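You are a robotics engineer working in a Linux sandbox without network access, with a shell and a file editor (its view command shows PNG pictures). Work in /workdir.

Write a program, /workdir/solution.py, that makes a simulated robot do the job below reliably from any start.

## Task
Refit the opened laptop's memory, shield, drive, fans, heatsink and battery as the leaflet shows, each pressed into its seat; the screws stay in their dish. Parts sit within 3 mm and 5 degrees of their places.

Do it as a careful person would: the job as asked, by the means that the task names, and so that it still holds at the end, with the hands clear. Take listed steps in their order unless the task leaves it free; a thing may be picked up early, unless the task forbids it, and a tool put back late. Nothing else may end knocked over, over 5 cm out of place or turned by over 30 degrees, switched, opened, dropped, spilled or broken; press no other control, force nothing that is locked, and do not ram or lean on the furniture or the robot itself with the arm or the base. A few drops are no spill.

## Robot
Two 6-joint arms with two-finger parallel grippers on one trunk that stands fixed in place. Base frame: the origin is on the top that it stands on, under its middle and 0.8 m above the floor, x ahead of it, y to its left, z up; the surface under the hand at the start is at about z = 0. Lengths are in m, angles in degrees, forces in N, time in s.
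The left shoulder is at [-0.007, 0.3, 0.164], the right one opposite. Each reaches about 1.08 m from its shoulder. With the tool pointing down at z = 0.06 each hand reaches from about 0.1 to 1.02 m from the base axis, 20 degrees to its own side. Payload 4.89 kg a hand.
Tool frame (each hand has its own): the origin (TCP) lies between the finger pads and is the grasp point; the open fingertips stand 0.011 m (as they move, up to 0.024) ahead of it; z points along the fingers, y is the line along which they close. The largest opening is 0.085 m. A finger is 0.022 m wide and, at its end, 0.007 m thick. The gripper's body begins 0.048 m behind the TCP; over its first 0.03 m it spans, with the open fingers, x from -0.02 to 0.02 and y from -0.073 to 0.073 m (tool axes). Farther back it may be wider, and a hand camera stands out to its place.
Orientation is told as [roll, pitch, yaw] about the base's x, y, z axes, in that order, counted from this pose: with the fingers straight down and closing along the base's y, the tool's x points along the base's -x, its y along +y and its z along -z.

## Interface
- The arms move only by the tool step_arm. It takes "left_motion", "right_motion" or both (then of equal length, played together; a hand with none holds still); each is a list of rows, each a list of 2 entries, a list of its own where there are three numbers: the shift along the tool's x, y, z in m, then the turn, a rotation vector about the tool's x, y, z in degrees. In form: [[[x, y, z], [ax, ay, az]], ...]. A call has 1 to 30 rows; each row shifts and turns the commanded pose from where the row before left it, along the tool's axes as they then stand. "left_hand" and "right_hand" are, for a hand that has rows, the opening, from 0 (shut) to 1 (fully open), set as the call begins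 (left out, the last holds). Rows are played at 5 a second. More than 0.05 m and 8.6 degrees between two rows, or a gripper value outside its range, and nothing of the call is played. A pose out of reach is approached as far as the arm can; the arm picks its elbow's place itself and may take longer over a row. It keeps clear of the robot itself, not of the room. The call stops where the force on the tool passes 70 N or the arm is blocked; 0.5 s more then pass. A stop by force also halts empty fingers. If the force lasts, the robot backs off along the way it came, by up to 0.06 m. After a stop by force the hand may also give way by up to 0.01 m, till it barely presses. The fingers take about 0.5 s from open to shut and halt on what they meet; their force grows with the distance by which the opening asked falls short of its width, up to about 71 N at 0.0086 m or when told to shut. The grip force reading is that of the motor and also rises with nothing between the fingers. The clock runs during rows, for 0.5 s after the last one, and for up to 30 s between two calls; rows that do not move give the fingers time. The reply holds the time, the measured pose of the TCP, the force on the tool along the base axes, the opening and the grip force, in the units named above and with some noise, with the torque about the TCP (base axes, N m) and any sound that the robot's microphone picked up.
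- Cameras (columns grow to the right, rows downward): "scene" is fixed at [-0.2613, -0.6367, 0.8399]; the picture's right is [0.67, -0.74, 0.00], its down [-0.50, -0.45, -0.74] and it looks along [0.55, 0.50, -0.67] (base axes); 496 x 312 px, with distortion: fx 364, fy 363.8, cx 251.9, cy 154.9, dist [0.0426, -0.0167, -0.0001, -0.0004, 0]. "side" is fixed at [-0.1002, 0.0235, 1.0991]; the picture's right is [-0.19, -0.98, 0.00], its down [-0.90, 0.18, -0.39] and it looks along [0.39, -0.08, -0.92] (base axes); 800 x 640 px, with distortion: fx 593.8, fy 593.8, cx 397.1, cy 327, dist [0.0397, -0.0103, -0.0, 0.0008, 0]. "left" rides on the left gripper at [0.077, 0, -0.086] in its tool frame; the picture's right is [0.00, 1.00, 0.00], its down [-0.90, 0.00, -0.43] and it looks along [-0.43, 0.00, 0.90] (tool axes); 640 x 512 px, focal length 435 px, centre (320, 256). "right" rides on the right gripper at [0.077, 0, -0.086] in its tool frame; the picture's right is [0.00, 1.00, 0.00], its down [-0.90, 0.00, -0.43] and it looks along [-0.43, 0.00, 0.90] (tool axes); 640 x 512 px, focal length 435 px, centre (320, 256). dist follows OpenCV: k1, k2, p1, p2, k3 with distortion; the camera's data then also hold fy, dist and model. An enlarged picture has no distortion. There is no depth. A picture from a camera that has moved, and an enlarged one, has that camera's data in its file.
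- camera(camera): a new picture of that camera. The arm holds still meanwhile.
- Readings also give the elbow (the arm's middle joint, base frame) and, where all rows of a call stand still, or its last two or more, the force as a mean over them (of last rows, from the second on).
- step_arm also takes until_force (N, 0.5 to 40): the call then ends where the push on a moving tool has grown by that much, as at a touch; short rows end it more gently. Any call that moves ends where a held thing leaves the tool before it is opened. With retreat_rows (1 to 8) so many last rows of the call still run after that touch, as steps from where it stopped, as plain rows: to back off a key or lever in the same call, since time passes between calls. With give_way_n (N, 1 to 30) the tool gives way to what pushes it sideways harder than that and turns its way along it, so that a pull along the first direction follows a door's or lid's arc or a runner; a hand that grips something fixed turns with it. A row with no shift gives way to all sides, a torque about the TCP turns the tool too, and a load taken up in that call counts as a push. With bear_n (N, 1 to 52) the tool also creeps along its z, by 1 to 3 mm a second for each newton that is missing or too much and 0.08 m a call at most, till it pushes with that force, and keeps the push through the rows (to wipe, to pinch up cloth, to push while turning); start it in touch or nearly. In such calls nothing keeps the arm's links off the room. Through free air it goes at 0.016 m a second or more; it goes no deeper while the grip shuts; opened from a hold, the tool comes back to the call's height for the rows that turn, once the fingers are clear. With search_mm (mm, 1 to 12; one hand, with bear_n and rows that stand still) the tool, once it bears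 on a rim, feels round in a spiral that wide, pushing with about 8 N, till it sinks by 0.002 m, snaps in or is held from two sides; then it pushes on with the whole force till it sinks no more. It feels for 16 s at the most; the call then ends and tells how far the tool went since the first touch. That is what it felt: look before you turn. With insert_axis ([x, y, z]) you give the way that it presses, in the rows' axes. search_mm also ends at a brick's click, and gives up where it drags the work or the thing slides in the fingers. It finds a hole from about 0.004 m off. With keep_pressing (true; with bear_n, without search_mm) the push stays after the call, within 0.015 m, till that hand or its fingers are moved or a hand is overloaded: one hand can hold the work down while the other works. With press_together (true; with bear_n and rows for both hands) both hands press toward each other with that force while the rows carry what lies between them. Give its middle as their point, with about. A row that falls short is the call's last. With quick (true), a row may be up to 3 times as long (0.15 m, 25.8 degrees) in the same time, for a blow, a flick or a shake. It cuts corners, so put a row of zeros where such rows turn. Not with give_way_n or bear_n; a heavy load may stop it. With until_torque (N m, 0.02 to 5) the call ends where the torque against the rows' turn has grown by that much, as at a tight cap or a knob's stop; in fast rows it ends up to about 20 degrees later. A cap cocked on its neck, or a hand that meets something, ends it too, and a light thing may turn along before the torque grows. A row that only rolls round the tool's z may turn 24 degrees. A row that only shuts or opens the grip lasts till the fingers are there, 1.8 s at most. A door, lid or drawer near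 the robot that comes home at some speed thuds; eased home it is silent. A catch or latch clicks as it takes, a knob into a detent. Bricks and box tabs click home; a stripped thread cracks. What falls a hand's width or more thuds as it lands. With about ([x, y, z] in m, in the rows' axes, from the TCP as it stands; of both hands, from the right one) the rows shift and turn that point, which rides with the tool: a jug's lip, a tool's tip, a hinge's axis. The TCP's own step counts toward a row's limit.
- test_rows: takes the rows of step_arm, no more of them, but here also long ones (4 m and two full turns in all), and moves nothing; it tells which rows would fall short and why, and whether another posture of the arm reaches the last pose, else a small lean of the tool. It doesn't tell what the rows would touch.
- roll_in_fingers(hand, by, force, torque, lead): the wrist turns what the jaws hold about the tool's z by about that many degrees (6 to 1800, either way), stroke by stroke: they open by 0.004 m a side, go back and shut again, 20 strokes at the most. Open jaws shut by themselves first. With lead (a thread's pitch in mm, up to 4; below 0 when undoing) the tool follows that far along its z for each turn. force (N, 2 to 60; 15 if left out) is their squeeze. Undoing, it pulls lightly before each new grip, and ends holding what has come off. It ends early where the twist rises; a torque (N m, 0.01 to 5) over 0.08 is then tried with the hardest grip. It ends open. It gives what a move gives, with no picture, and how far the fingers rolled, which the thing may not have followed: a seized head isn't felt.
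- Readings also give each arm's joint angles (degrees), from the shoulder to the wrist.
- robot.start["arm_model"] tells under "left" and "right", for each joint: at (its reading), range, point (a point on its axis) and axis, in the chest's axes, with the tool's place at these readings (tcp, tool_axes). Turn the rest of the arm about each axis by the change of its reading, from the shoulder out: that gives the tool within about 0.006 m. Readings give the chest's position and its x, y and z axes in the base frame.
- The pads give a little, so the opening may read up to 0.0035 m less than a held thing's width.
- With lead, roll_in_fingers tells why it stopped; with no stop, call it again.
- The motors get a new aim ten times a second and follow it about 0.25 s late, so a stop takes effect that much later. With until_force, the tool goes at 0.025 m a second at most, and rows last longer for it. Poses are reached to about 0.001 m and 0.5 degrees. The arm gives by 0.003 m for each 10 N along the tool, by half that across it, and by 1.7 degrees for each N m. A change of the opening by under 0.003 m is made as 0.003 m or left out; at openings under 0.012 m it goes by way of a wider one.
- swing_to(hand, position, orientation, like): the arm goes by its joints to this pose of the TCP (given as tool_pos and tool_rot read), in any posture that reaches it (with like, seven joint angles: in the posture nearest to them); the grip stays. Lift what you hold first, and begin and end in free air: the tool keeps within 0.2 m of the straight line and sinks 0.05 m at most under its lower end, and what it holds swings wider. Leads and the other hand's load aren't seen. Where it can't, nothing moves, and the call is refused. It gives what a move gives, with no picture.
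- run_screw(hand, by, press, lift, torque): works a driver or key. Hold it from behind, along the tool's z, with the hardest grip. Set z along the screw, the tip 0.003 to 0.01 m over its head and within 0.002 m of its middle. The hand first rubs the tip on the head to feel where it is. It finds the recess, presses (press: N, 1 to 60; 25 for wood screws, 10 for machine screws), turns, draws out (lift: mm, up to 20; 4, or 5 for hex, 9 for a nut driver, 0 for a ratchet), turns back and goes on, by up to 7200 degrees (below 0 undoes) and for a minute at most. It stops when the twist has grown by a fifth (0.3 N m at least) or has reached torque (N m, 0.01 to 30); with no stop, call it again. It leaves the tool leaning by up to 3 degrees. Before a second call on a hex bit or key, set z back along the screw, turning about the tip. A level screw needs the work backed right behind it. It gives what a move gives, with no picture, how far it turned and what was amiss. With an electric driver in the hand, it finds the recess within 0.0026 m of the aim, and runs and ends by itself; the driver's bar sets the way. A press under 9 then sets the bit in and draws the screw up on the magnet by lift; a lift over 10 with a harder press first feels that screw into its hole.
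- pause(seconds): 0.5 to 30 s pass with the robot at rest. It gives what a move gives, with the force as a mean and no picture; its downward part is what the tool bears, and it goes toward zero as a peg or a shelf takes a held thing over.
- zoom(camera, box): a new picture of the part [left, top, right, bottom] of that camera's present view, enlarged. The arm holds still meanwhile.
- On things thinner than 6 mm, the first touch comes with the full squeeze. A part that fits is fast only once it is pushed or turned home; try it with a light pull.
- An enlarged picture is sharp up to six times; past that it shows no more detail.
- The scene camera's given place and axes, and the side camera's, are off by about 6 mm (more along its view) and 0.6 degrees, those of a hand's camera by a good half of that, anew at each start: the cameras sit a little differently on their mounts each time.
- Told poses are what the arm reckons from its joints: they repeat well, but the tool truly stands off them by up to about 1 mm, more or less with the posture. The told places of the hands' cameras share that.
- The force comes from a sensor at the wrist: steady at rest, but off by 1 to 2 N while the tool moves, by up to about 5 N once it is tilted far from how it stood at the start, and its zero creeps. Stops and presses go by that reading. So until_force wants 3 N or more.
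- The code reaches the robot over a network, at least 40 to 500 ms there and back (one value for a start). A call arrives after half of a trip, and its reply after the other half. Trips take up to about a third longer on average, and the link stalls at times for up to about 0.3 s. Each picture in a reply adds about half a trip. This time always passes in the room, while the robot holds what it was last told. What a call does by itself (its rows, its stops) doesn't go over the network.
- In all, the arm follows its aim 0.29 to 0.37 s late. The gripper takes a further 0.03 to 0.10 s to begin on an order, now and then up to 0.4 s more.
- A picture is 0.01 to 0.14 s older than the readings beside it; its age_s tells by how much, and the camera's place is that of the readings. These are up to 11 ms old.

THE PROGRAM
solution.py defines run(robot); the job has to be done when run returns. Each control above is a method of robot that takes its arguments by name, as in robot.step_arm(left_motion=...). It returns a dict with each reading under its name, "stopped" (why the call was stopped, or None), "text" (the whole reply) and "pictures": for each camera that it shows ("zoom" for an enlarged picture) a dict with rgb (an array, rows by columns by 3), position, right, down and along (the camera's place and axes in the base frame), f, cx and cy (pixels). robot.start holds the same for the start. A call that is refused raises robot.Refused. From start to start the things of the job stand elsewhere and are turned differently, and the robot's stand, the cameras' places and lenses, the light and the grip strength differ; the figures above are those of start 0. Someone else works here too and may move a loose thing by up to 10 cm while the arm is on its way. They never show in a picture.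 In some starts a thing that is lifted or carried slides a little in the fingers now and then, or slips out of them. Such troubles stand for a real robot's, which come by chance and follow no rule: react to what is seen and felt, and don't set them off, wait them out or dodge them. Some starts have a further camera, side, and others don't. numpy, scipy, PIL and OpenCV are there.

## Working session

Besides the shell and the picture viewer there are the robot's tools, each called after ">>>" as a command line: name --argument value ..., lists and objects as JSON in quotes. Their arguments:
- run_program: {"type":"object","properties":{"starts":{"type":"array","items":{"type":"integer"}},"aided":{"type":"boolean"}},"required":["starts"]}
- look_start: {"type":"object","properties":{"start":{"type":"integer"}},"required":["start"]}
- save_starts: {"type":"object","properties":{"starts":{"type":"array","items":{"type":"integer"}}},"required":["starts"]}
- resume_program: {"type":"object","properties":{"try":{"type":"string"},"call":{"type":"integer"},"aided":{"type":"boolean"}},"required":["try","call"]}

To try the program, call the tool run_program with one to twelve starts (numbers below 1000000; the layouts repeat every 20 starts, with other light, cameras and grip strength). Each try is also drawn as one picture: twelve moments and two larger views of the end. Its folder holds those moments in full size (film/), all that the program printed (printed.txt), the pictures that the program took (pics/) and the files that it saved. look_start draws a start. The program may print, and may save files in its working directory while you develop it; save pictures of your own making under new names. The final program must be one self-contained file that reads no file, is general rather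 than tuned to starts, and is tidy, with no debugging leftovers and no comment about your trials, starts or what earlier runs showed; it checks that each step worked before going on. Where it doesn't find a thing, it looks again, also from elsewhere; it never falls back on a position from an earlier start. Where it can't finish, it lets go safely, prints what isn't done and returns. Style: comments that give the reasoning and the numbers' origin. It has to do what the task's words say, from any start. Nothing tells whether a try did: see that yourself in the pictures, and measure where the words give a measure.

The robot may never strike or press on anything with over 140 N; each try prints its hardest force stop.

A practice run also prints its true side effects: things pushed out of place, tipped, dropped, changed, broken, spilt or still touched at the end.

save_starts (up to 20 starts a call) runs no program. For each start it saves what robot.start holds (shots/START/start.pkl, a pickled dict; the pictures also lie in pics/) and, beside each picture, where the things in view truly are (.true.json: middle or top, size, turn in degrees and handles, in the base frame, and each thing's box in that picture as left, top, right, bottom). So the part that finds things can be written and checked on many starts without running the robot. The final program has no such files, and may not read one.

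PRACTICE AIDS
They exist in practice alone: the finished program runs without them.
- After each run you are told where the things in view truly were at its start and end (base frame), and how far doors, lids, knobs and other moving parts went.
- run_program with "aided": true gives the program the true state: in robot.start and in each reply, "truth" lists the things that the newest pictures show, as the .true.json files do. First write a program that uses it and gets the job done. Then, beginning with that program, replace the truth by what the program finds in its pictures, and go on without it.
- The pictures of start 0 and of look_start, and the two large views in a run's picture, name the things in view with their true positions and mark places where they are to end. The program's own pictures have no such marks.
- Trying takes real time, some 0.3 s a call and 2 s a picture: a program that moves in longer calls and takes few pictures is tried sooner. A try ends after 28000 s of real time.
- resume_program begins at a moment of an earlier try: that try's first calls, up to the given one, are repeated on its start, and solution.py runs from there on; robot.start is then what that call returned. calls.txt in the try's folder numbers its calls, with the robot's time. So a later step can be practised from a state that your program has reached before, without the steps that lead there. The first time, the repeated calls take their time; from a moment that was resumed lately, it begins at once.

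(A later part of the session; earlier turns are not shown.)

```bash
cd /workdir && wc -l src/* && cat src/e_job*
```

```text
   99 src/a_head.py
   45 src/b_draw0.py
  106 src/b_draw1.py
  175 src/c_vision.py
  251 src/d_arm.py
  660 src/e_job.py
  165 src/m0.py
  111 src/z_dev.py
 1612 total
# ---------------------------------------------------------------- the parts
# Outlines alone fit look-alikes too (a blue module, a black drive, the shield's own bed), and fit either way round.
# These tests tell them apart; each ratio lies between what the thing itself gives and what they give.

def green_with_label(colours):
    red, green, blue = np.median(colours(-10, -6, -25, 25), 0)
    label, chip = colours(-1, 5, 20, 26), colours(-1, 5, -27, -21)
    return green > 1.1 * max(red, blue) and label.mean() > 1.1 * chip.mean()


def teal_with_sticker(colours):
    red, green, blue = np.median(colours(-4, 4, -25, 25), 0)
    contacts, sticker = (np.median(colours(*patch)[:, 0]) for patch in ((-8, 8, 38.3, 38.8), (3.6, 8, -36.7, -32.4)))
    return min(green, blue) > 1.3 * red and contacts > 1.5 * red and sticker > 1.9 * red


def plain_with_mark(colours):
    lid = colours(-16, -2, -30, 30).mean(1)
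    mark, around = colours(3, 7, -8.5, -5.5), colours(-1, 11, -13, -1)
    return lid.std() < 0.15 * lid.mean() and np.median(mark) < 0.95 * np.median(around)


def brown_plate(colours):
    plate, hub = np.median(colours(-42, -28, -12, 12), 0), np.median(colours(-7, 7, -7, 7), 0)
    return plate[0] / plate[2] > 1.17 * hub[0] / hub[2]  # against the grey hub, which shares the light's colour


def black_plate(colours):
    return not brown_plate(colours)


def dark_with_label(colours):
    body = [np.median(colours(-25, 25, y, y + 5)) for y in (-139, -90, 134)]  # beyond and before the label, other end
    return np.median(colours(-12, 12, -127, -97)) > 2 * max(body)


class Grip:
    """A way to take a part: x, y (mm) and yaw of the hand on it, the width between the pads, and the least lean."""

    def __init__(self, x, y, yaw, width, lean=0, least_overlap=3):
        self.pose, self.width, self.lean = level((x * MM, y * MM, -OVERLAP), yaw), width * MM, lean
        self.opening = min(self.width + 0.007, OPEN)
        # Upright fingers ride up over an edge under 3 mm; leaning ones reach down with a corner, which bites.
        self.least_overlap = (1.2 if lean else least_overlap) * MM

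    def hold(self, turn, lean):
        """The hand's pose in the part's frame, turned half round or not, and leaning about the closing line."""
        # The strip in which a leaning pad meets the part is centred on the grip.
        strip = np.sign(lean) * min(FINGER, OVERLAP / np.tan(np.radians(abs(lean) or 1))) / 2
        return self.pose @ level((0, 0, 0), turn) @ frame((strip, 0, 0)) @ on_tips(lean, self.width)


def board_grips(length, breadth):
    """By its ends, for which its seat has room; lying flat on something, with leaning fingers wherever they fit."""
    return [Grip(0, 0, 0, length), Grip(0, 0, 90, breadth, LEAN), Grip(0, 0, 0, length, LEAN),
            *(Grip(0, side * length / 4, 90, breadth, LEAN) for side in (-1, 1))]


def grips_along(x, y, yaw, width, shift, least_overlap=3):
    """One grip, then the same with leaning fingers, and shifted either way along the gripped edges."""
    way = np.array([np.cos(np.radians(yaw)), np.sin(np.radians(yaw))])
    return [Grip(*(x, y) + side * shift * way, yaw, width, lean, least_overlap)
            for lean in (0, LEAN) for side in (0, -1, 1)]


class Part:
    """Lengths are given in mm.

    seat: x, y, z and yaw of the part in the laptop, once it has snapped in. grips: in the order of trying.
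    squeeze: how much narrower than the part the jaws are asked to be, at about 7 N a millimetre.
    release: the offset from its seat at which it is let go, with the fingertips just clear of what stands beside it.
    middle: where to push it home. ends: the right and the left one, if they have slots of their own.
    carry: the height of its top on the way. slides: near its seat there is little room to grip it again.
    way: the offsets from its seat through which it goes in, if not straight down. hover: the height over the first
    of them, or over the release, from which on its far ends may touch.
    """

    def __init__(self, name, drawing, test, seat, grips, release=(0, 0, 0), middle=(0, 0, 0), ends=(),
                 squeeze=2.8, carry=52, slides=False, way=None, hover=5):
        self.name, self.drawing, self.test, self.grips, self.slides = name, drawing, test, grips, slides
        self.seat = level(np.multiply(seat[:3], MM), seat[3])
        self.way = way or [frame(np.multiply(release, MM))]
        self.squeeze, self.hover, self.carry = np.multiply((squeeze, hover, carry), MM)
        self.middle, self.ends = np.multiply(middle, MM), np.reshape(ends, (-1, 3)) * MM
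        # How it lies when it leans on the laptop's rim or on a rest, with one edge 14 mm higher than the other.
        breadth, length = np.degrees(np.arcsin(0.014 / np.ptp(drawing.outline, axis=0)[:2]))
        self.slants = [frame(turn=np.multiply(side, turn)) for turn in ((length, 0, 0), (0, breadth, 0)) for side in (-1, 1)]

    def miss(self, offset):
        """How far an offset from its seat puts its worst corner aside."""
        return np.linalg.norm((carry(offset, self.drawing.outline) - self.drawing.outline)[:, :2], axis=1).max()

    def caught(self, offset):
        """For each end, whether an offset from its seat puts it on top of something instead of in its slot."""
        return (carry(offset, self.ends) - self.ends)[:, 2] > CAUGHT

    def looks_right(self, view, pose):
        return self.test is None or self.test(lambda *patch: view.colours(pose, *patch))


def on_tips(lean, width):
    """The pose of a leaning hand whose fingertips' lowest edge is at the origin."""
    return frame(turn=(0, lean, 0)) @ frame((-np.sign(lean) * FINGER / 2, 0, tip_ahead(width)))


def tipped(x, y, z, tilt, yaw=0.):
    """An offset (mm, degrees) of the heatsink from its seat, turned about its left fin so that its right end is up."""
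    return frame((x * MM, y * MM + 0.17, z * MM), (-tilt, 0, yaw)) @ frame((0, -0.17, 0))


# The heatsink's fins go between the fans and the side walls, with less play than the arm's aim is good to.
THREADING = [
    # Something overhangs the place of the left fin's front corner. So that fin goes down along the wall 7 mm farther
    # back, is held to the floor by the spring of its pipe, and is slid forward under it.
    tipped(-7, 0.7, 0, 2.5), tipped(-7, 0.7, -2, 2.5), tipped(0.5, 0.7, -2, 2.5, -0.3),
    # The right fin is set on the edge of its fan and drawn toward the wall, so that it drops in as it passes its slot.
    tipped(0.6, 0.7, 0, 0.6, -0.25), tipped(0.6, -0.4, 0, 0.6, -0.25), tipped(0.6, 0.2, 0, 0.65, -0.25)]

OVERLAP = 0.0043  # of the fingertips below a part's top: its rest is 5 mm down
LEAN = 16  # degrees, from which on the fingers' corners hold a 2 mm board that lies flat
PROUD, CAUGHT = 0.001, 0.0023  # a part that has not snapped in stands 1.1 mm higher, one caught on an edge 2.5 or more

FANS = [Part('brown fan', BROWN_FAN, brown_plate, (-16.2, 119.2, 14, 0.9), grips_along(-6.2, -2.7, 1.2, 69.3, 7),
             release=(0, 0, 1), middle=(-28, 0, 0)),
        Part('black fan', BLACK_FAN, black_plate, (-17.6, -115.5, 14, 0.1), grips_along(-6.2, 2.3, -1.5, 70.8, 7),
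             release=(0, 0, 1), middle=(-28, 0, 0))]

# In the leaflet's order. Seats: screw holes over their bosses, the rest as the leaflet's view from above has them.
PARTS = [
    Part('memory', MEMORY, green_with_label, (-72.9, 29.9, 12.1, 0.2), board_grips(67.2, 30),
         release=(0, 0, 4), middle=(2, 0, 0.9), slides=True),
    # The drive's seat is flush with the laptop's rim, on which it would hang; so it is aimed a little wide of that.
    Part('drive', DRIVE, teal_with_sticker, (-111.1, -4.3, 12.8, 0.2), board_grips(80, 21.8),
         release=(0.8, 0, 5.5), middle=(3, 0, 0), slides=True),
    Part('shield', SHIELD, plain_with_mark, (-74.9, 29.9, 14.4, 0), board_grips(74, 41.8),
         release=(0, 0, 2), slides=True),
    *FANS,
    Part('heatsink', HEATSINK, None, (-37.7, -1.5, 14.1, 0.07), grips_along(-44.1, -82, 90.6, 16, 8, least_overlap=1.5),
         middle=(12.5, 5, 0.2), ends=[(18, -161, 0.3), (18, 165, 0.3)], squeeze=6, hover=9, way=THREADING),
    # The battery passes over an antenna lead that stands 50 mm high.
    Part('battery', BATTERY, dark_with_label, (72.8, -3.1, 14.7, 0), grips_along(0, 0, -90, 62, 25),
         release=(0, 0, 6), squeeze=5, carry=68, slides=True),
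]


# ---------------------------------------------------------------- finding things

LIKELY = 0.45  # share of fitting edges worth a closer look: clutter gives about 0.4, the thing itself 0.55 to 1


class Bench:
    """What is known of the laptop and the parts, and the means to look for them."""

    def __init__(self, robot):
        self.link = Link(robot)
        self.arms = [Arm(self.link, 'left'), Arm(self.link, 'right')]
        self.laptop = None
        self.places = {}  # where each part was last seen
        self.seated = {}  # where each fitted part sits in the laptop
        self.overviews = collections.deque(maxlen=6)  # the latest wide pictures of the bench
        self.covered = set()  # the strips of the bench that have been looked at
        self.tried = set()  # the grips that failed where the part now lies

    def use(self, arm):
        if arm is not self.arm:
            self.arm.park()
            self.arm = arm
            arm.unpark()

    def covers(self, laptop):
        return [(part.drawing, laptop @ pose) for part, pose in self.seated.items()]

    def look_from(self, pose):
        self.arm.travel(pose, CLEAR, OPEN)
        return self.arm.look()

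    def close_views(self, point, distance):
        """Two pictures of a point, if possible from ways 20 degrees apart, which tells its height to 0.3 mm."""
        poses = self.arm.lookouts(point, distance, (-25, 25, 0, -55, 55), (4, 12, -4, 20, -12, 28, -20, -28))
        if not poses:
            return []
        eyes = [carry(pose, CAMERA) for pose in poses]
        apart = np.minimum(np.linalg.norm(eyes - eyes[0], axis=1), distance * np.radians(20))
        return [self.look_from(poses[0]), self.look_from(poses[apart.argmax()])]

    def overview(self, arm, y, x=0.3, lean=12):
        """A picture of half a metre of the bench, if that arm can take it."""
        pose = leaning((x, y, 0.3), 0, lean)
        if arm.reaches(pose):
            self.use(arm)
            self.overviews.append(self.look_from(pose))
            self.covered.add((arm, y, x, lean))
            yield self.overviews[-1]

    def wide_views(self, last):
        """Pictures in which to search: round where a thing was last, those at hand, then the whole bench anew."""
        at_hand = list(self.overviews)
        slants = (0.3, 12), (0.3, -8), (0.24, 22)  # x and lean for the bench's middle, its back and its front
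        if last is not None:
            for slant in slants:
                yield from self.overview(self.arm, last[1, 3], *slant)
        yield from reversed(at_hand)
        left, right = self.arms
        strips = [(left, -0.3), (left, 0.2), (left, 0.5), (left, 0.8), (left, -0.05), (right, -0.55), (right, -0.8)]
        for slant in slants:
            for strip in sorted(strips, key=lambda strip: strip + slant in self.covered):
                yield from self.overview(*strip, *slant)

    def spot_laptop(self, view):
        for start in view.anywhere(LAPTOP, 0, 2):
            pose, share = fit(LAPTOP, start, [view], self.covers(start), play=(0.006, 1.5), whole=0.3)
            if share > LIKELY:
                return pose

    def spot_part(self, part, view):
        if part in view.searched:
            return None
        view.searched.add(part)
        starts = [start @ level((0, 0, 0), turn) for start in view.anywhere(part.drawing, 0.015, 12) for turn in (0, 180)]
        found = [fit(part.drawing, start, [view], play=(0.006, 3), whole=0.8) for start in starts]
        found = [(pose, share) for pose, share in found if share > LIKELY and part.looks_right(view, pose)]
        return max(found, key=lambda item: item[1])[0] if found else None

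    def find_laptop(self):
        last = self.laptop
        if last is None or not self.calibrate(last):
            guesses = (self.spot_laptop(view) for view in self.wide_views(last))
            if not any(self.calibrate(guess) for guess in guesses if guess is not None):
                raise Lost('the laptop is nowhere to be seen')

    def calibrate(self, guess):
        """Measures the laptop and how the camera sits on the hand: it lies flat, in one place, in every view."""
        arm, sightings = self.arm, []
        poses = [pose for yaw in (-70, 0, 70, -35, 35) for pose in
                 arm.lookouts(carry(guess, (-0.02, 0, 0.01)), 0.25, [yaw], (12, 20, 28, 4, -4, -12, -20))[:1]]
        for view in map(self.look_from, poses[:3]):
            seen, share = locate(LAPTOP, guess, [view], 0.02, 4, self.covers(guess), play=(0.005, 1))
            if share > LIKELY:
                sightings.append((view.told, inverse(view.camera) @ seen))
        if len(sightings) < 3:
            return False
        corners = np.array([(x, y, 0.01) for x in (-0.08, 0.06) for y in (-0.1, 0.1)])

        def posed(x):
            return frame(x[:3] * MM, x[3:6]), level(guess[:3, 3] * [1, 1, 0] + x[6:9] * MM, yaw_of(guess) + x[9])

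        def gaps(x):
            mount, laptop = posed(x)
            return np.ravel([carry(told @ mount @ seen, corners) - carry(laptop, corners) for told, seen in sightings])

        # The mount is good to about 4 mm and 0.4 degrees, a sighting to 0.4 mm, the bench's height to 0.2 mm.
        x = least_squares(lambda x: np.r_[gaps(x) / (0.4 * MM), x[:3] / 4, x[3:6] / 0.4, x[8] / 0.2], np.zeros(10)).x
        if abs(gaps(x)).max() > 0.002:  # it was moved between the pictures
            return False
        arm.mount[:], self.laptop = posed(x)
        arm.calibrated = True
        return True

    def sight_laptop(self, views, covers):
        """Follows the loose laptop over a few millimetres; gives whether these pictures show it there."""
        pose, share = locate(LAPTOP, self.laptop, views, 0.006, 2, self.covers(self.laptop) + covers,
                             play=(0.0007, 0.15), whole=0.08)
        if share > LIKELY:
            self.laptop = pose
        return share > LIKELY

    def lose_laptop(self):
        self.arm.calibrated = False  # so that it is looked for afresh
        raise Trouble('the laptop is not where it was')

    def plan(self, hold, poses, width, least=0):
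        """The arm, and its hold(turn, lean), that reach a part at all these poses with the least lean; or no hold."""
        options = []
        for arm, turn in itertools.product(self.arms, (0, 180)):
            for lean in (side * lean for lean in range(least, 33, 2) for side in (-1, 1)):
< truncated lines 286-375 >
...he hand's frame."""
        arm, grip = self.arm, self.grip
        arm.travel(raised(self.places[part] @ hold, 0.024), CLEAR, grip.opening)
        close = arm.look()
        if fit(part.drawing, self.places[part], [close])[1] < 0.5 * fit(part.drawing, self.places[part], views)[1]:
            raise Trouble(f'the {part.name} is not where it was')
        pose = self.places[part] = locate(part.drawing, self.places[part], views + [close], 0.003, 3)[0]
        goal = steadied(pose) @ hold
        # The fingertips come down as they shut. So the open ones feel for that room first, and rise by as much again.
        advance = round(tip_ahead(grip.width) - tip_ahead(grip.opening), 3)
        if not arm.descend(raised(goal, 0.008)):
            arm.lower(0.008 + advance)
        if OVERLAP - advance - (arm.pose - goal)[2, 3] < grip.least_overlap:
            raise Trouble(f'the fingers find no room beside the {part.name}')
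        if advance:
            arm.shift(UP * advance)
        arm.fingers(grip.width - part.squeeze)
        self.feel(part)
        self.taken = arm.pose, pose.copy()
        return inverse(arm.pose) @ pose

    def pick(self, part, grip, hold, views):
        """Takes the part up; gives its pose in the hand's frame."""
        self.grip = grip
        self.tried.add(grip)
        arm, held, pose = self.arm, self.grasp(part, hold, views), self.places[part]
        arm.shift(UP * 0.008, 0.002)
        self.bring(part, held, raised(pose, max(0.02, part.carry - pose[2, 3])), 0.01)
        held = self.sight_held(part, held, arm.look())
        self.tried.clear()
        return held

    def bring(self, part, held, pose, stride):
        """Moves the held part to a pose. A jolt may be taken for its loss, so the fingers are asked before giving up."""
        for _ in range(3):
            try:
                self.arm.move(pose @ inverse(held), stride=stride)
                return
            except Slip:
                pass
            finally:
                self.places[part] = self.arm.pose @ held
                self.feel(part)
        raise Trouble(f'the {part.name} keeps shifting in the fingers')

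    def sight_held(self, part, held, view):
        self.feel(part)
        hand = self.arm.pose
        pose, share = locate(part.drawing, hand @ held, [view], 0.006, 6, play=(0.0005, 0.7), whole=0.1)
        if share < 0.35:
            raise Trouble(f'the {part.name} does not show in the hand as it was taken')
        return inverse(hand) @ pose

    def sight_both(self, part, held):
        """The part's pose in the hand, and whether the laptop shows too: in one picture the arm's errors cancel."""
        view = self.arm.look()
        held = self.sight_held(part, held, view)
        return held, self.sight_laptop([view], [(part.drawing, self.arm.pose @ held)])

    def approach(self, part, held):
        """Carries the part over its seat and makes sure that the laptop is still there."""
        arm = self.arm
        start, seat = flat(arm.pose @ held), self.laptop @ part.seat
        start[2, 3] = height = max(start[2, 3], part.carry)
        stops, (x, y, _) = [start], carry(inverse(self.laptop), start[:3, 3])
        if x > LANE:
            stops += [level(carry(self.laptop, (LANE, along, height)), yaw_of(start)) for along in (y, part.seat[1, 3])]
        # A long part makes any big turn over the laptop's middle.
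        if part.drawing.size > 0.1 and abs(wrap(yaw_of(start) - yaw_of(seat))) > 15:
            stops += [level((*self.laptop[:2, 3], height), yaw_of(pose)) for pose in (start, seat)]
        over = raised(seat, height - seat[2, 3])
        for stop in stops + [over]:
            self.bring(part, held, stop, 0.02)
        held, seen = self.sight_both(part, held)
        if not seen:  # a hand that leans far looks along the laptop rather than into it
            self.bring(part, held, level((*self.laptop[:2, 3], 0.12), yaw_of(seat)), 0.02)
            held, seen = self.sight_both(part, held)
            self.bring(part, held, over, 0.02)
        if not seen:
            self.lose_laptop()
        return held

    def place(self, part, held):
        arm, held = self.arm, self.approach(part, held)
        for height, slack, tries in (part.hover + 0.007, 0.002, 2), (part.hover, 0.0009, 6):
            for attempt in range(tries):
                goal = raised(self.laptop @ part.seat @ part.way[0], height) @ inverse(held)
                if attempt > 1:  # each approach leaves the arm up to 0.5 mm and 0.25 degrees off, anew
                    arm.move(raised(goal, 0.004) @ level((0, 0, 0), 2 * (-1) ** attempt))
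                arm.descend(goal)
                held = self.sight_both(part, held)[0]
                offset = inverse(raised(self.laptop @ part.seat @ part.way[0], height)) @ arm.pose @ held
                if part.miss(offset) < slack + 0.0001 * attempt:
                    break
        if arm.lower(height + offset[2, 3]):
            arm.shift(UP * MM)  # fingertips that bear on something would catch on it as they open
        self.insert(part, held, part.way[1:])

    def insert(self, part, held, way):
        """Takes the part through these last offsets from its seat, and lets go.

        They are played in one go: aiming anew from an arm that friction has bent would overshoot when it comes free.
        """
        hands = [self.laptop @ part.seat @ offset @ inverse(held) for offset in way]
        self.places[part] = self.laptop @ part.seat
        if hands:
            self.taken = None  # from here on it is better left than lifted out
            self.arm.follow([pose for a, b in zip([self.arm.pose] + hands, hands) for pose in between(a, b, 4) + [b, b]])
        self.let_go()

    def shuffle(self, part, grip, hold, views, offset):
        """Puts the heatsink in again without lifting it out: its left fin would hook the fan, and the laptop with it."""
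        self.grip = grip
        self.tried.add(grip)
        held = self.grasp(part, hold, views)
        self.tried.clear()
        self.taken = None
        # A left fin that is in already is not drawn back, which would pull its fan loose.
        left_is_in = np.linalg.norm(carry(offset, part.ends[1]) - part.ends[1]) < CAUGHT
        # Some of the last miss sideways is the camera's own, and would come again.
        aside = frame((0, np.clip(-0.7 * offset[1, 3], -0.5 * MM, 0.5 * MM), 0))
        self.insert(part, self.sight_both(part, held)[0], [aside @ step for step in part.way[3 if left_is_in else 1:]])

    def let_go(self):
        """Opens only a little before rising: a finger that met the rim would push the loose laptop along."""
        arm, self.taken = self.arm, None
        width = arm.width + 0.003
        for _ in range(4):
            if not arm.fingers(width):
                break
            arm.shift(UP * MM)  # a fingertip has caught on something
        if arm.pose[2, 3] < CLEAR:
            arm.shift(UP * 0.04)

    def recover(self, part):
        """After a trouble: what is still held goes back to where it was taken, and the hand comes up empty."""
        arm = self.arm
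        if self.taken is not None and arm.read('grasp_force') > 3:
            hand, self.places[part] = self.taken
            with contextlib.suppress(Trouble):
                arm.travel(raised(hand, 0.01), hand[2, 3] + 0.04, stride=0.02)
            arm.lower(arm.tip[2], 0.002)
        self.let_go()

    def height(self):
        """Of the shut fingertips' lowest edge."""
        return self.arm.tip[2] - FINGER / 2 * abs(self.arm.pose[2, 0])

    def touch(self, part, spot, width=0):
        """Sets the fingertips, this far apart along the part's y, on a spot of its top."""
        place = level(carry(self.places[part], spot), yaw_of(self.places[part]))
        arm, hold = self.plan_touch(place, width)
        if hold is None:
            raise Trouble(f'neither hand reaches the {part.name}')
        self.use(arm)
        arm.travel(raised(place @ hold, 0.02), CLEAR, width)
        if not (arm.descend(raised(place @ hold, 0.005)) or arm.lower(0.016)):
            raise Trouble(f'the {part.name} is not under the fingers')

    def slide(self, part):
        """Draws the part to its seat under the fingertips, whose rubber holds better than what it lies on."""
        self.touch(part, (0, 0, 0), min(OPEN, np.ptp(part.drawing.outline[:, 1]) - 0.022))  # spread, to turn it too
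        arm = self.arm
        goal = flat(self.laptop @ part.seat @ part.way[-1]) @ inverse(flat(self.places[part])) @ arm.pose
        goal[2, 3] = arm.pose[2, 3]
        arm.move(goal, stride=0.003, **arm.bearing(4))
        arm.shift(UP * 0.03, 0.005)

    def nudge(self, part, turn):
        """Drags a part that no grip takes 30 mm on: off what it leans on, or else away from the laptop's rim."""
        pose = self.places[part]
        inside = all(abs(carry(inverse(self.laptop), pose[:3, 3]))[:2] < LAPTOP.outline[:, :2].max(0))
        way = [1, 1, 0] * (pose[:3, 2] if tilt_of(pose) > 5 else (self.laptop - pose)[:3, 3] * (1 if inside else -1))
        way = carry(level((0, 0, 0), turn), 0.03 * way / np.linalg.norm(way))
        self.tried.clear()
        self.touch(part, (0, 0, 0))
        self.arm.shift(way, 0.003, **self.arm.bearing(4))
        self.places[part] = frame(way / 2) @ pose  # it may or may not have followed
        self.arm.shift(UP * 0.03, 0.005)

    def loose(self):
        """How many parts in the laptop are not fast: the newest, less one for each snap and plus one for each pop."""
        sounds = self.link.sounds[self.hushed:]
        return 1 - sounds.count('snap') + sounds.count('pop')

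    def popped(self):
        return 'pop' in self.link.sounds[self.hushed:]

    def proud(self, part, spot):
        """How high over its seated place the spot under the fingertips stands."""
        return self.height() - carry(self.laptop @ part.seat, spot)[2]

    def bear_down(self, part, spot, forces):
        """Pushes harder and harder until something snaps, and lifts the hand."""
        before, force = self.loose(), 0
        for harder in forces:
            # What is caught on an edge is not forced: if it gave way, the strained arm would strike it home.
            if self.loose() < before or (force and self.proud(part, spot) > CAUGHT):
                break
            force = harder
            self.arm.push(force)
        # Eased off by steps: an arm that springs back all at once drags the part out of its seat again.
        for step in [step for step in (25, 10, 2) if step < force]:
            self.arm.push(step)
        self.arm.shift(UP * 0.03, 0.005)

    def press(self, part, forces):
        """Presses the part's middle; gives how proud that stood at first."""
        self.touch(part, part.middle)
        proud = self.proud(part, part.middle)
        self.bear_down(part, part.middle, forces)
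        return proud

    def press_others(self, effort, allowed):
        """A pop does not tell which part came loose, so they are pressed in turn until no more than allowed are."""
        for other in sorted(self.seated, key=lambda other: other not in FANS):  # the fans come loose most easily
            if self.loose() > allowed and self.popped() and (other in FANS or effort == 3):
                self.places[other] = self.laptop @ self.seated[other]
                self.press(other, PUSHES[:effort])

    def fasten(self, part, offset):
        """Presses the part in, and again those that it has levered out; gives whether all of them are fast."""
        for end in part.ends[part.caught(offset)]:
            self.touch(part, end)
            self.bear_down(part, end, [TUCK])
        for effort in range(1, 4):
            heard = len(self.link.sounds)
            self.press_others(effort, 1)
            if self.loose() > 0 or effort == 1:
                proud = self.press(part, PUSHES)
                if proud > PROUD and self.loose() > 0 and len(self.link.sounds) == heard:
                    return False
                self.press_others(effort, 0)
            if self.loose() <= 0:
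                return True
            if len(self.link.sounds) == heard and (effort == 3 or not self.popped()):
                return True  # all is down and takes the full push in silence: a snap went unheard
        return False

    def refit(self, part):
        """Looks, does what the part's place calls for, and looks again, until it is fast in its seat."""
        fast, pressed, slides, shuffles, searches = False, False, 0, 0, 0
        turns = itertools.cycle((0, 70, -70))
        self.tried.clear()
        for _ in range(ROUNDS):
            try:
                views, offset = self.inspect(part)
                miss = part.miss(offset)
                if fast and miss < 0.003:
                    self.seated[part], self.hushed = part.seat @ offset, len(self.link.sounds)
                    return
                arm, grip, hold = self.plan_carry(part, self.places[part])
                # Seats draw a part in from 2 mm. A right fin that is caught is pressed only if it won't drop in.
                ready = miss < (0.002 if self.loose() > 0 else 0.003) and (shuffles > 2 or not part.caught(offset)[:1].any())
                fast = False
                if ready and not pressed:
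                    fast, pressed = self.fasten(part, offset), True
                elif part.slides and slides < 3 and miss < (0.012 if grip else 0.03):
                    pressed, slides = False, slides + 1
                    self.slide(part)
                elif grip is None:
                    self.nudge(part, next(turns))
                elif arm is not self.arm:
                    continue  # the next look is the other hand's
                elif miss < 0.008 and len(part.ends):
                    pressed, shuffles = False, shuffles + 1
                    self.shuffle(part, grip, hold, views, offset)
                else:
                    pressed, slides = False, 0
                    self.place(part, self.pick(part, grip, hold, views))
            except Trouble as trouble:
                print(f'{part.name}: {trouble}')
                with contextlib.suppress(Trouble):
                    self.recover(part)
                searches += isinstance(trouble, Lost)
                if searches == 2:
                    raise
        raise Trouble(f'the {part.name} does not go into its seat')

    def begin(self):
        """The left arm works first; the right one makes room."""
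        for arm in self.arms:
            arm.draw_back()
        self.arms[1].park()


def run(robot):
    job = Job(robot)
    try:
        job.begin()
        for part in PARTS:
            job.refit(part)
        print('All parts are refitted.')
    except Trouble as trouble:  # each step has let go and raised the hand before it gives up
        print(f'Stopped: {trouble}. Not refitted:', ', '.join(part.name for part in PARTS if part not in job.seated))
```

```bash
cd /workdir && sed -n 283,378p src/e_job.py
```

```text
                    options.append((cost, arm, hold(turn, lean)))
                    break
        return min(options, key=lambda option: option[0])[1:] if options else (self.arm, None)

    def plan_carry(self, part, pose):
        """The arm, the first untried grip and the hold with which the part can go from there to its seat."""
        for grip in (grip for grip in part.grips if grip not in self.tried):
            arm, hold = self.plan(grip.hold, [pose, self.laptop @ part.seat], grip.width + 0.005, grip.lean)
            if hold is not None:
                return arm, grip, hold
        return self.plan_touch(flat(pose), 0)[0], None, None

    def plan_touch(self, place, width):
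        return self.plan(lambda turn, lean: level((0, 0, 0), turn) @ on_tips(lean, width), [place], width)

    def employ(self, arm):
        """Goes on with this arm, whose camera has to have measured the laptop."""
        self.use(arm)
        if not arm.calibrated:
            self.find_laptop()

    def confirm(self, part, guess):
        """Close pictures of the place, and the part's pose in them, or None."""
        self.employ(self.plan_carry(part, guess)[0])
        views = self.close_views(guess[:3, 3], max(0.19, 1.6 * part.drawing.size))
        best, best_share = None, LIKELY
        # It may have dropped since: to the height of the laptop's inside and of the rests, to the bench, or in between.
        starts = [level((*guess[:2, 3], height), yaw_of(guess)) for height in (guess[2, 3], 0.015, 0.005, 0.011)]
        for start in starts[:3] + [starts[3] @ slant for slant in part.slants] if views else ():
            pose, share = locate(part.drawing, start, views, 0.015, 8, play=(0.006, 3 + tilt_of(start) / 3))
            if share > best_share and any(part.looks_right(view, pose) for view in views):
                best, best_share = pose, share
            if best_share > 0.75:
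                break
        return views, best

    def find(self, part):
        """Two close pictures of the part; its pose is then in places."""
        last = self.places.get(part)
        for guess in itertools.chain([last], (self.spot_part(part, view) for view in self.wide_views(last))):
            for _ in range(2):
                if guess is None:
                    break
                views, pose = self.confirm(part, guess)
                if pose is not None:
                    self.places[part] = pose
                    return views
                guess = self.spot_part(part, views[0]) if views else None  # it may lie just beside
        raise Lost(f'the {part.name} is nowhere to be seen')


# ---------------------------------------------------------------- the job

LANE = 0.12  # from the laptop's middle: parts from behind it pass here, between the leaflet and the antenna lead
PUSHES = (10, 25, 52)  # N: push fits take up to 45, and the force reading may be 5 off
TUCK = 20  # N on a fin: enough to slip it off an edge, and it bends by no more than 3 mm
ROUNDS = 30  # of looking and acting for one part: three do without mishap, and a mishap costs about four


class Job(Bench):
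    def __init__(self, robot):
        super().__init__(robot)
        self.grip = None  # the one in use
        self.taken = None  # the poses of the hand and of the part where it took what it now holds
        self.hushed = 0  # how many sounds had been heard when all parts in the laptop were last known to be fast

    def offset(self, part, pose):
        return inverse(self.laptop @ part.seat) @ pose

    def inspect(self, part):
        """Finds the part; gives two pictures of it, and its offset from its seat."""
        self.employ(self.arm)
        views = self.find(part)
        pose = self.places[part]
        if np.linalg.norm(self.offset(part, pose)[:3, 3]) < 0.03 and not self.sight_laptop(views, [(part.drawing, pose)]):
            self.lose_laptop()
        return views, self.offset(part, pose)

    def feel(self, part):
        if abs(self.arm.width - self.grip.width) > 0.003 or self.arm.read('grasp_force') < 3:
            raise Trouble(f'the {part.name} is not between the fingers')

    def grasp(self, part, hold, views):
        """Shuts the fingers on the part; gives its pose in the hand's frame."""
        arm, grip = self.arm, self.grip
        arm.travel(raised(self.places[part] @ hold, 0.024), CLEAR, grip.opening)
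        close = arm.look()
        if fit(part.drawing, self.places[part], [close])[1] < 0.5 * fit(part.drawing, self.places[part], views)[1]:
            raise Trouble(f'the {part.name} is not where it was')
        pose = self.places[part] = locate(part.drawing, self.places[part], views + [close], 0.003, 3)[0]
        goal = steadied(pose) @ hold
        # The fingertips come down as they shut. So the open ones feel for that room first, and rise by as much again.
        advance = round(tip_ahead(grip.width) - tip_ahead(grip.opening), 3)
        if not arm.descend(raised(goal, 0.008)):
            arm.lower(0.008 + advance)
        if OVERLAP - advance - (arm.pose - goal)[2, 3] < grip.least_overlap:
```

```bash
cd /workdir && cat src/a_head.py src/d_arm.py
```

```text
"""Refits an opened laptop's memory, drive, shield, fans, heatsink and battery, in the leaflet's order.

Each thing is known by a drawing of its edges, which is searched for in the hand cameras' pictures and then fitted to
them. A part is taken by its edges, sighted in the hand together with the laptop, set down, and pressed with the
fingertips until it snaps in. After every action it is looked at again, and where it then lies decides the next one;
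so a part that was moved, slipped or caught on an edge is dealt with like any other.
"""
import collections
import contextlib
import itertools
import re

import cv2
import numpy as np
from scipy import fft
from scipy.optimize import least_squares
from scipy.spatial.transform import Rotation

MM = 0.001
UP = np.array([0., 0., 1.])


class Trouble(Exception):
    """A step did not work; the message says how."""


class Slip(Trouble):
    """The robot ended a move because what it held seemed to leave the fingers."""


class Short(Trouble):
    """The arm fell short of a pose that it cannot take."""


class Lost(Trouble):
    """A thing does not show anywhere on the bench."""


# ---------------------------------------------------------------- poses (4 x 4, metres, degrees)

def frame(position=(0, 0, 0), turn=(0, 0, 0)):
    """The pose with this origin, turned by this rotation vector."""
    pose = np.eye(4)
    pose[:3, :3] = Rotation.from_rotvec(turn, degrees=True).as_matrix()
    pose[:3, 3] = position
    return pose


def level(position, yaw=0.):
    return frame(position, UP * yaw)


def leaning(position, yaw, lean, roll=0.):
    """A pose from the angles in which the robot tells its tool's orientation."""
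    return frame(position, Rotation.from_euler('xyz', [roll, lean, yaw], degrees=True).as_rotvec(degrees=True))


def raised(pose, height):
    return frame(UP * height) @ pose


def inverse(pose):
    return np.linalg.inv(pose)


def carry(pose, points):
    return np.asarray(points, float) @ pose[:3, :3].T + pose[:3, 3]


def turn_of(pose):
    return Rotation.from_matrix(pose[:3, :3]).as_rotvec(degrees=True)


def yaw_of(pose):
    return np.degrees(np.arctan2(pose[1, 0], pose[0, 0]))


def tilt_of(pose):
    return np.degrees(np.arccos(min(1., pose[2, 2])))


def flat(pose):
    return level(pose[:3, 3], yaw_of(pose))


def steadied(pose):
    """A measured pose, without a tilt so small that it may be the measurement's own."""
    return pose if tilt_of(pose) > 1.5 else flat(pose)


def wrap(angle):
    return (angle + 180) % 360 - 180


def tip_ahead(width):
    """How far the fingertips stand ahead of the TCP: they swing on 55 mm links (24 mm shut, 11 mm open)."""
    return np.sqrt(0.055 ** 2 - (width / 2 - 0.006) ** 2) - 0.0307


# ---------------------------------------------------------------- the arms
# A hand's frame is its tool frame turned half round y: z points up the fingers, and yaw 0, lean 0 is straight down.

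TO_TOOL = np.array([-1, 1, -1])
STILL = [[0, 0, 0], [0, 0, 0]]
OPEN, FINGER = 0.085, 0.022  # the widest opening, and a finger's breadth
TOUCH = 3.5  # N, just over the force reading's error in motion
CAMERA = np.array([-0.077, 0, 0.086])  # the hand camera's place in the hand's frame
UPPER_ARM, FOREARM = 0.425, 0.392  # from the arm model
SHORTEST, LONGEST = 0.166, 0.79  # from shoulder to wrist: the elbow folds to 164 degrees, and is not to be stretched
BERTH = 0.1  # the robot keeps a hand's camera and knuckles this far from the middle of a column or shoulder
PARKED = 165  # heading of the idle arm: 5 degrees short of its stop, with its shoulder turned away from the bench
# A shelf hangs over the bench from this x and z on; the wrist's joints are 0.06 m thick round their middles.
SHELF, ROOM = np.array([0.5, 0.48]), 0.08
CLEAR = 0.09  # TCP height at which the empty fingers pass over everything on the bench


def between(start, end, least=1):
    """At least so many poses up to the end, no farther apart than a row may step (0.05 m, 8.6 degrees)."""
    step = inverse(start) @ end
    count = max(least, int(max(np.linalg.norm(step[:3, 3]) / 0.045, np.linalg.norm(turn_of(step)) / 8)) + 1)
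    return [start @ frame(step[:3, 3] * share, turn_of(step) * share) for share in np.linspace(0, 1, count + 1)[1:]]


class Link:
    """The line to the robot: its latest readings, and every sound so far."""

    def __init__(self, robot):
        self.robot, self.now, self.sounds = robot, robot.start, []

    def call(self, name, **arguments):
        try:
            reply = getattr(self.robot, name)(**arguments)
        except self.robot.Refused as refusal:
            raise Trouble(f'{name} was refused: {refusal}') from refusal
        self.now = {**self.now, **reply}
        for text in reply['text'].splitlines():
            if text.startswith('heard'):
                self.sounds += re.findall('snap|pop', text)
        return reply


class Arm:
    def __init__(self, link, name):
        self.link, self.name = link, name
        self.side = 1 if name == 'left' else -1
        start = link.robot.start
        bases = {hand: np.add(start['chest position'], model['point'][0]) for hand, model in start['arm_model'].items()}
        self.base, self.other_base = bases[name], bases['right' if name == 'left' else 'left']
        self.mount, self.calibrated = np.eye(4), False

    def read(self, what):
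        return self.link.now[f'{self.name}_{what}']

    @property
    def pose(self):
        return leaning(self.read('tool_pos'), *self.read('tool_rot')[::-1])

    @property
    def width(self):
        return self.read('grip_width')

    @property
    def tip(self):
        return carry(self.pose, -UP * tip_ahead(self.width))

    def look(self):
        picture = self.link.call('camera', camera=self.name)['pictures'][self.name]
        return View(picture, self.mount, self.pose, self.width)

    def posture(self, pose):
        """What a pose needs: the heading of the arm's plane, the span from shoulder to wrist, and room by the shelf.

        From the arm model: the wrist is 0.242 m up the hand, 0.134 m beside the arm's plane, on a 0.1 m link.
        """
        wrist = carry(pose, UP * 0.242) - self.base
        heading = np.arctan2(wrist[1], wrist[0]) + self.side * np.arcsin(min(1, 0.134 / np.hypot(*wrist[:2])))
        ahead = np.array([np.cos(heading), np.sin(heading), 0])
        link = np.cross(np.cross(UP, ahead), pose[:3, 2])
        bend = wrist - 0.1 * link / np.linalg.norm(link)
        reach = ahead * (bend @ ahead) + UP * bend[2]
        span = np.linalg.norm(reach)
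        along = np.clip((UPPER_ARM ** 2 - FOREARM ** 2 + span ** 2) / (2 * span), 0, UPPER_ARM)
        elbow = (along * reach + np.sqrt(UPPER_ARM ** 2 - along ** 2) * np.cross(reach, np.cross(UP, ahead))) / span
        joints = self.base + np.vstack([wrist, bend, np.linspace(elbow, reach, 7)])
        room = np.linalg.norm(np.maximum(SHELF - joints[:, ::2], 0), axis=1).min()
        return np.degrees(heading), span if bend @ ahead > 0.05 else 0., room

    def crowded(self, pose, width, margin=0.):
        """The base of the arm whose column or shoulder, 0.138 m to its side, the hand would come too close to."""
        hand = carry(pose, [CAMERA, (0, 0.03 + width / 2, 0.05), (0, -0.03 - width / 2, 0.05)])
        for base, bearing in ((self.base, self.posture(pose)[0] - 90 * self.side),
                              (self.other_base, (90 - PARKED) * self.side)):
            body = np.linspace([base, base], [base * [1, 1, 0], carry(level(base, bearing), (0.138, 0, 0))], 8)
            if np.linalg.norm(hand[:, None] - body.reshape(-1, 3), axis=2).min() < BERTH + margin:
                return base

    def reaches(self, pose, width=OPEN):
        heading, span, room = self.posture(pose)
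        return (SHORTEST + 0.004 < span < LONGEST and abs(wrap(yaw_of(pose) - heading)) < 165 and room > ROOM + 0.004
                and self.crowded(pose, width + 0.006) is None)

    def unwound(self, pose):
        """Position, yaw, lean and roll, with the yaw counted as the last joint has to turn for it."""
        roll, lean, yaw = Rotation.from_matrix(pose[:3, :3]).as_euler('xyz', degrees=True)
        heading = self.posture(pose)[0]
        return np.r_[pose[:3, 3], heading + wrap(yaw - heading), lean, roll]

    def rows(self, rows, width=None, **options):
        """Plays the rows; gives why the robot stopped them, or None."""
        if width is not None:
            options[f'{self.name}_hand'] = float(np.clip(width / OPEN, 0, 1))
        for first in range(0, len(rows), 30):
            stopped = self.link.call('step_arm', **{f'{self.name}_motion': rows[first:first + 30]}, **options)['stopped']
            if stopped:
                return stopped

    def row(self, shift, turn=(0, 0, 0)):
        """The row for a shift and a turn along the base's axes."""
        return [(TO_TOOL * (np.asarray(step) @ self.pose[:3, :3])).tolist() for step in (shift, turn)]

    def follow(self, poses, width=None, **options):
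        start = self.pose
        poses = [pose for a, b in zip([start] + poses, poses) for pose in between(a, b)]
        steps = [inverse(a) @ b for a, b in zip([start] + poses, poses)]
        rows = [[(TO_TOOL * step[:3, 3]).tolist(), (TO_TOOL * turn_of(step)).tolist()] for step in steps]
        stopped = self.rows(rows + [STILL], width, **options) or ''
        # Out of reach the arm falls short without a word, so its arrival is checked.
        if np.linalg.norm((self.pose - poses[-1])[:3, 3]) < 0.005:
            return
        if 'left the tool' in stopped:
            raise Slip('the load shifted')
        if not stopped:
            raise Short(f'the {self.name} hand fell short')
        back = (start - self.pose)[:3, 3]
        self.shift(back * min(1, 0.03 / (np.linalg.norm(back) + MM)))
        raise Trouble(f'the {self.name} hand did not arrive: {stopped}')

    def ease(self, pose, width, margin):
        """Shifts a pose, a millimetre at a time, until the shelf, the robot's body and the arm's length allow it."""
        for _ in range(300):
            _, span, room = self.posture(pose)
            base = self.base if span < SHORTEST else self.crowded(pose, width, margin)
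            if room < ROOM:
                way = np.array([-1., 0, -1])
            elif base is not None:
                way = (pose[:3, 3] - base) * [1, 1, 0]
            elif span > LONGEST + 0.015:
                way = (self.base - pose[:3, 3]) * [1, 1, 0]
            else:
                break
            pose = frame(MM * way / np.linalg.norm(way)) @ pose
        return pose

    def way_to(self, goal, width, stride, margin, near):
        """Poses as nearly in line as the arm allows; unless they are near an end, they give its body a margin more."""
        start, end = self.unwound(self.pose), self.unwound(goal)
        scale = np.repeat([1, 0.005], 3)  # a degree counts as 5 mm
        count = np.linalg.norm(((end - start) * scale).reshape(2, 3), axis=1).max() / stride
        steps = np.linspace(start, end, int(count) + 2)[1:]
        from_ends = np.linalg.norm(np.delete((steps[:, None] - [start, end]) * scale, 2, axis=2), axis=2).min(1)
        return [self.ease(leaning(step[:3], *step[3:]), width, np.clip(distance - near, 0, margin))
                for step, distance in zip(steps, from_ends)]

    def move(self, goal, width=None, stride=0.03, **options):
        """Where the robot will not go the close way round itself, a wider one is tried."""
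        try:
            self.follow(self.way_to(goal, width or self.width, stride, 0.02, 0.02), width, **options)
        except Short:
            self.follow(self.way_to(goal, width or self.width, stride, 0.06, 0), width, **options)

    def travel(self, goal, height, width=None, stride=0.03):
        """Up, across with the TCP at least this high, and down; the fingers change their opening up there."""
        for pose in self.pose, goal:
            if pose[2, 3] < height - 0.005:
                self.move(raised(pose, height - pose[2, 3]), width if pose is goal else None, stride)
        self.move(goal, width, stride)

    def settle(self, goal):
        """The last millimetres: the arm takes aims in whole millimetres and half degrees, so only those are asked."""
        for _ in range(4):
            shift = np.round((goal - self.pose)[:3, 3] / (1.05 * MM)) * MM
            turn = np.round(turn_of(goal @ inverse(self.pose)) / 0.55) * 0.5
            if not (shift.any() or turn.any()):
                return
            self.rows([self.row(shift, turn), STILL])

    def descend(self, goal):
        """To a pose close over something: in line with it first, then down; gives whether a touch ended that early."""
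        above = raised(goal, self.pose[2, 3] - goal[2, 3])
        if np.linalg.norm((above - self.pose)[:2, 3]) > 0.002 or np.linalg.norm(turn_of(above @ inverse(self.pose))) > 1:
            self.move(above, stride=0.006)
        touched = self.lower(self.pose[2, 3] - goal[2, 3], 0.003)
        if not touched:
            self.settle(goal)
        return touched

    def shift(self, way, stride=0.01, width=None, **options):
        count = int(np.linalg.norm(way) / stride) + 1
        return self.rows([self.row(np.divide(way, count))] * count, width, **options)

    def lower(self, depth, stride=0.001):
        """Straight down by whole millimetres; gives whether it touched something on the way."""
        return depth > 0.5 * MM and bool(self.shift(-UP * round(depth, 3), stride, until_force=TOUCH))

    def bearing(self, force):
        """The options with which rows keep up a downward push."""
        return {'bear_n': force, 'insert_axis': self.row(-UP)[0]}

    def push(self, force):
        """Under load the arm spreads outward with 0.3 of the force; giving way keeps that from dragging the work."""
        self.rows([STILL] * 8, give_way_n=2, **self.bearing(force))

    def fingers(self, width):
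        return self.rows([STILL] * 3, width)

    def around(self, radius, bearing, height=0.28):
        return level(carry(level(self.base * [1, 1, 0], bearing), (radius, 0, height)), bearing)

    def swing(self, bearing):
        """Round its own base on a tight circle, which stays in front of the shelf and above the bench's things."""
        start = np.degrees(np.arctan2(*(self.pose[:2, 3] - self.base[:2])[::-1]))
        height = max(self.pose[2, 3], 0.12)
        self.travel(self.around(0.3, start, height), height, OPEN)
        self.move(self.around(0.3, start))
        self.follow([self.around(0.3, step) for step in np.linspace(start, bearing, int(abs(bearing - start) / 7) + 2)[1:]])

    def park(self):
        """Out to its side, so that the other arm can work right up to this one's base."""
        self.swing(125 * self.side)
        self.move(self.around(0.45, (PARKED - 17) * self.side))  # at this radius the arm heads 17 degrees farther round

    def unpark(self):
        self.move(self.around(0.3, 125 * self.side))
        self.swing(0)

    def draw_back(self):
        """Away from the shelf, level, and outward so that the hands do not meet."""
        back = self.pose[0, 3] - 0.32
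        if back > 0:
            self.shift(np.array([-back, 0.4 * back * self.side, 0]), 0.03)

    def lookouts(self, point, distance, yaws, leans):
        """The poses in reach from which the point shows above the fingers."""
        poses = [leaning((0, 0, 0), yaw, lean) for lean in leans for yaw in yaws]
        for pose in poses:
            # The upper middle of the picture lies 14 degrees ahead of the fingers' direction.
            pose[:3, 3] = point - carry(pose, CAMERA + distance * np.array([0.24, 0, -0.97]))
        return [pose for pose in poses if self.reaches(pose)]
```

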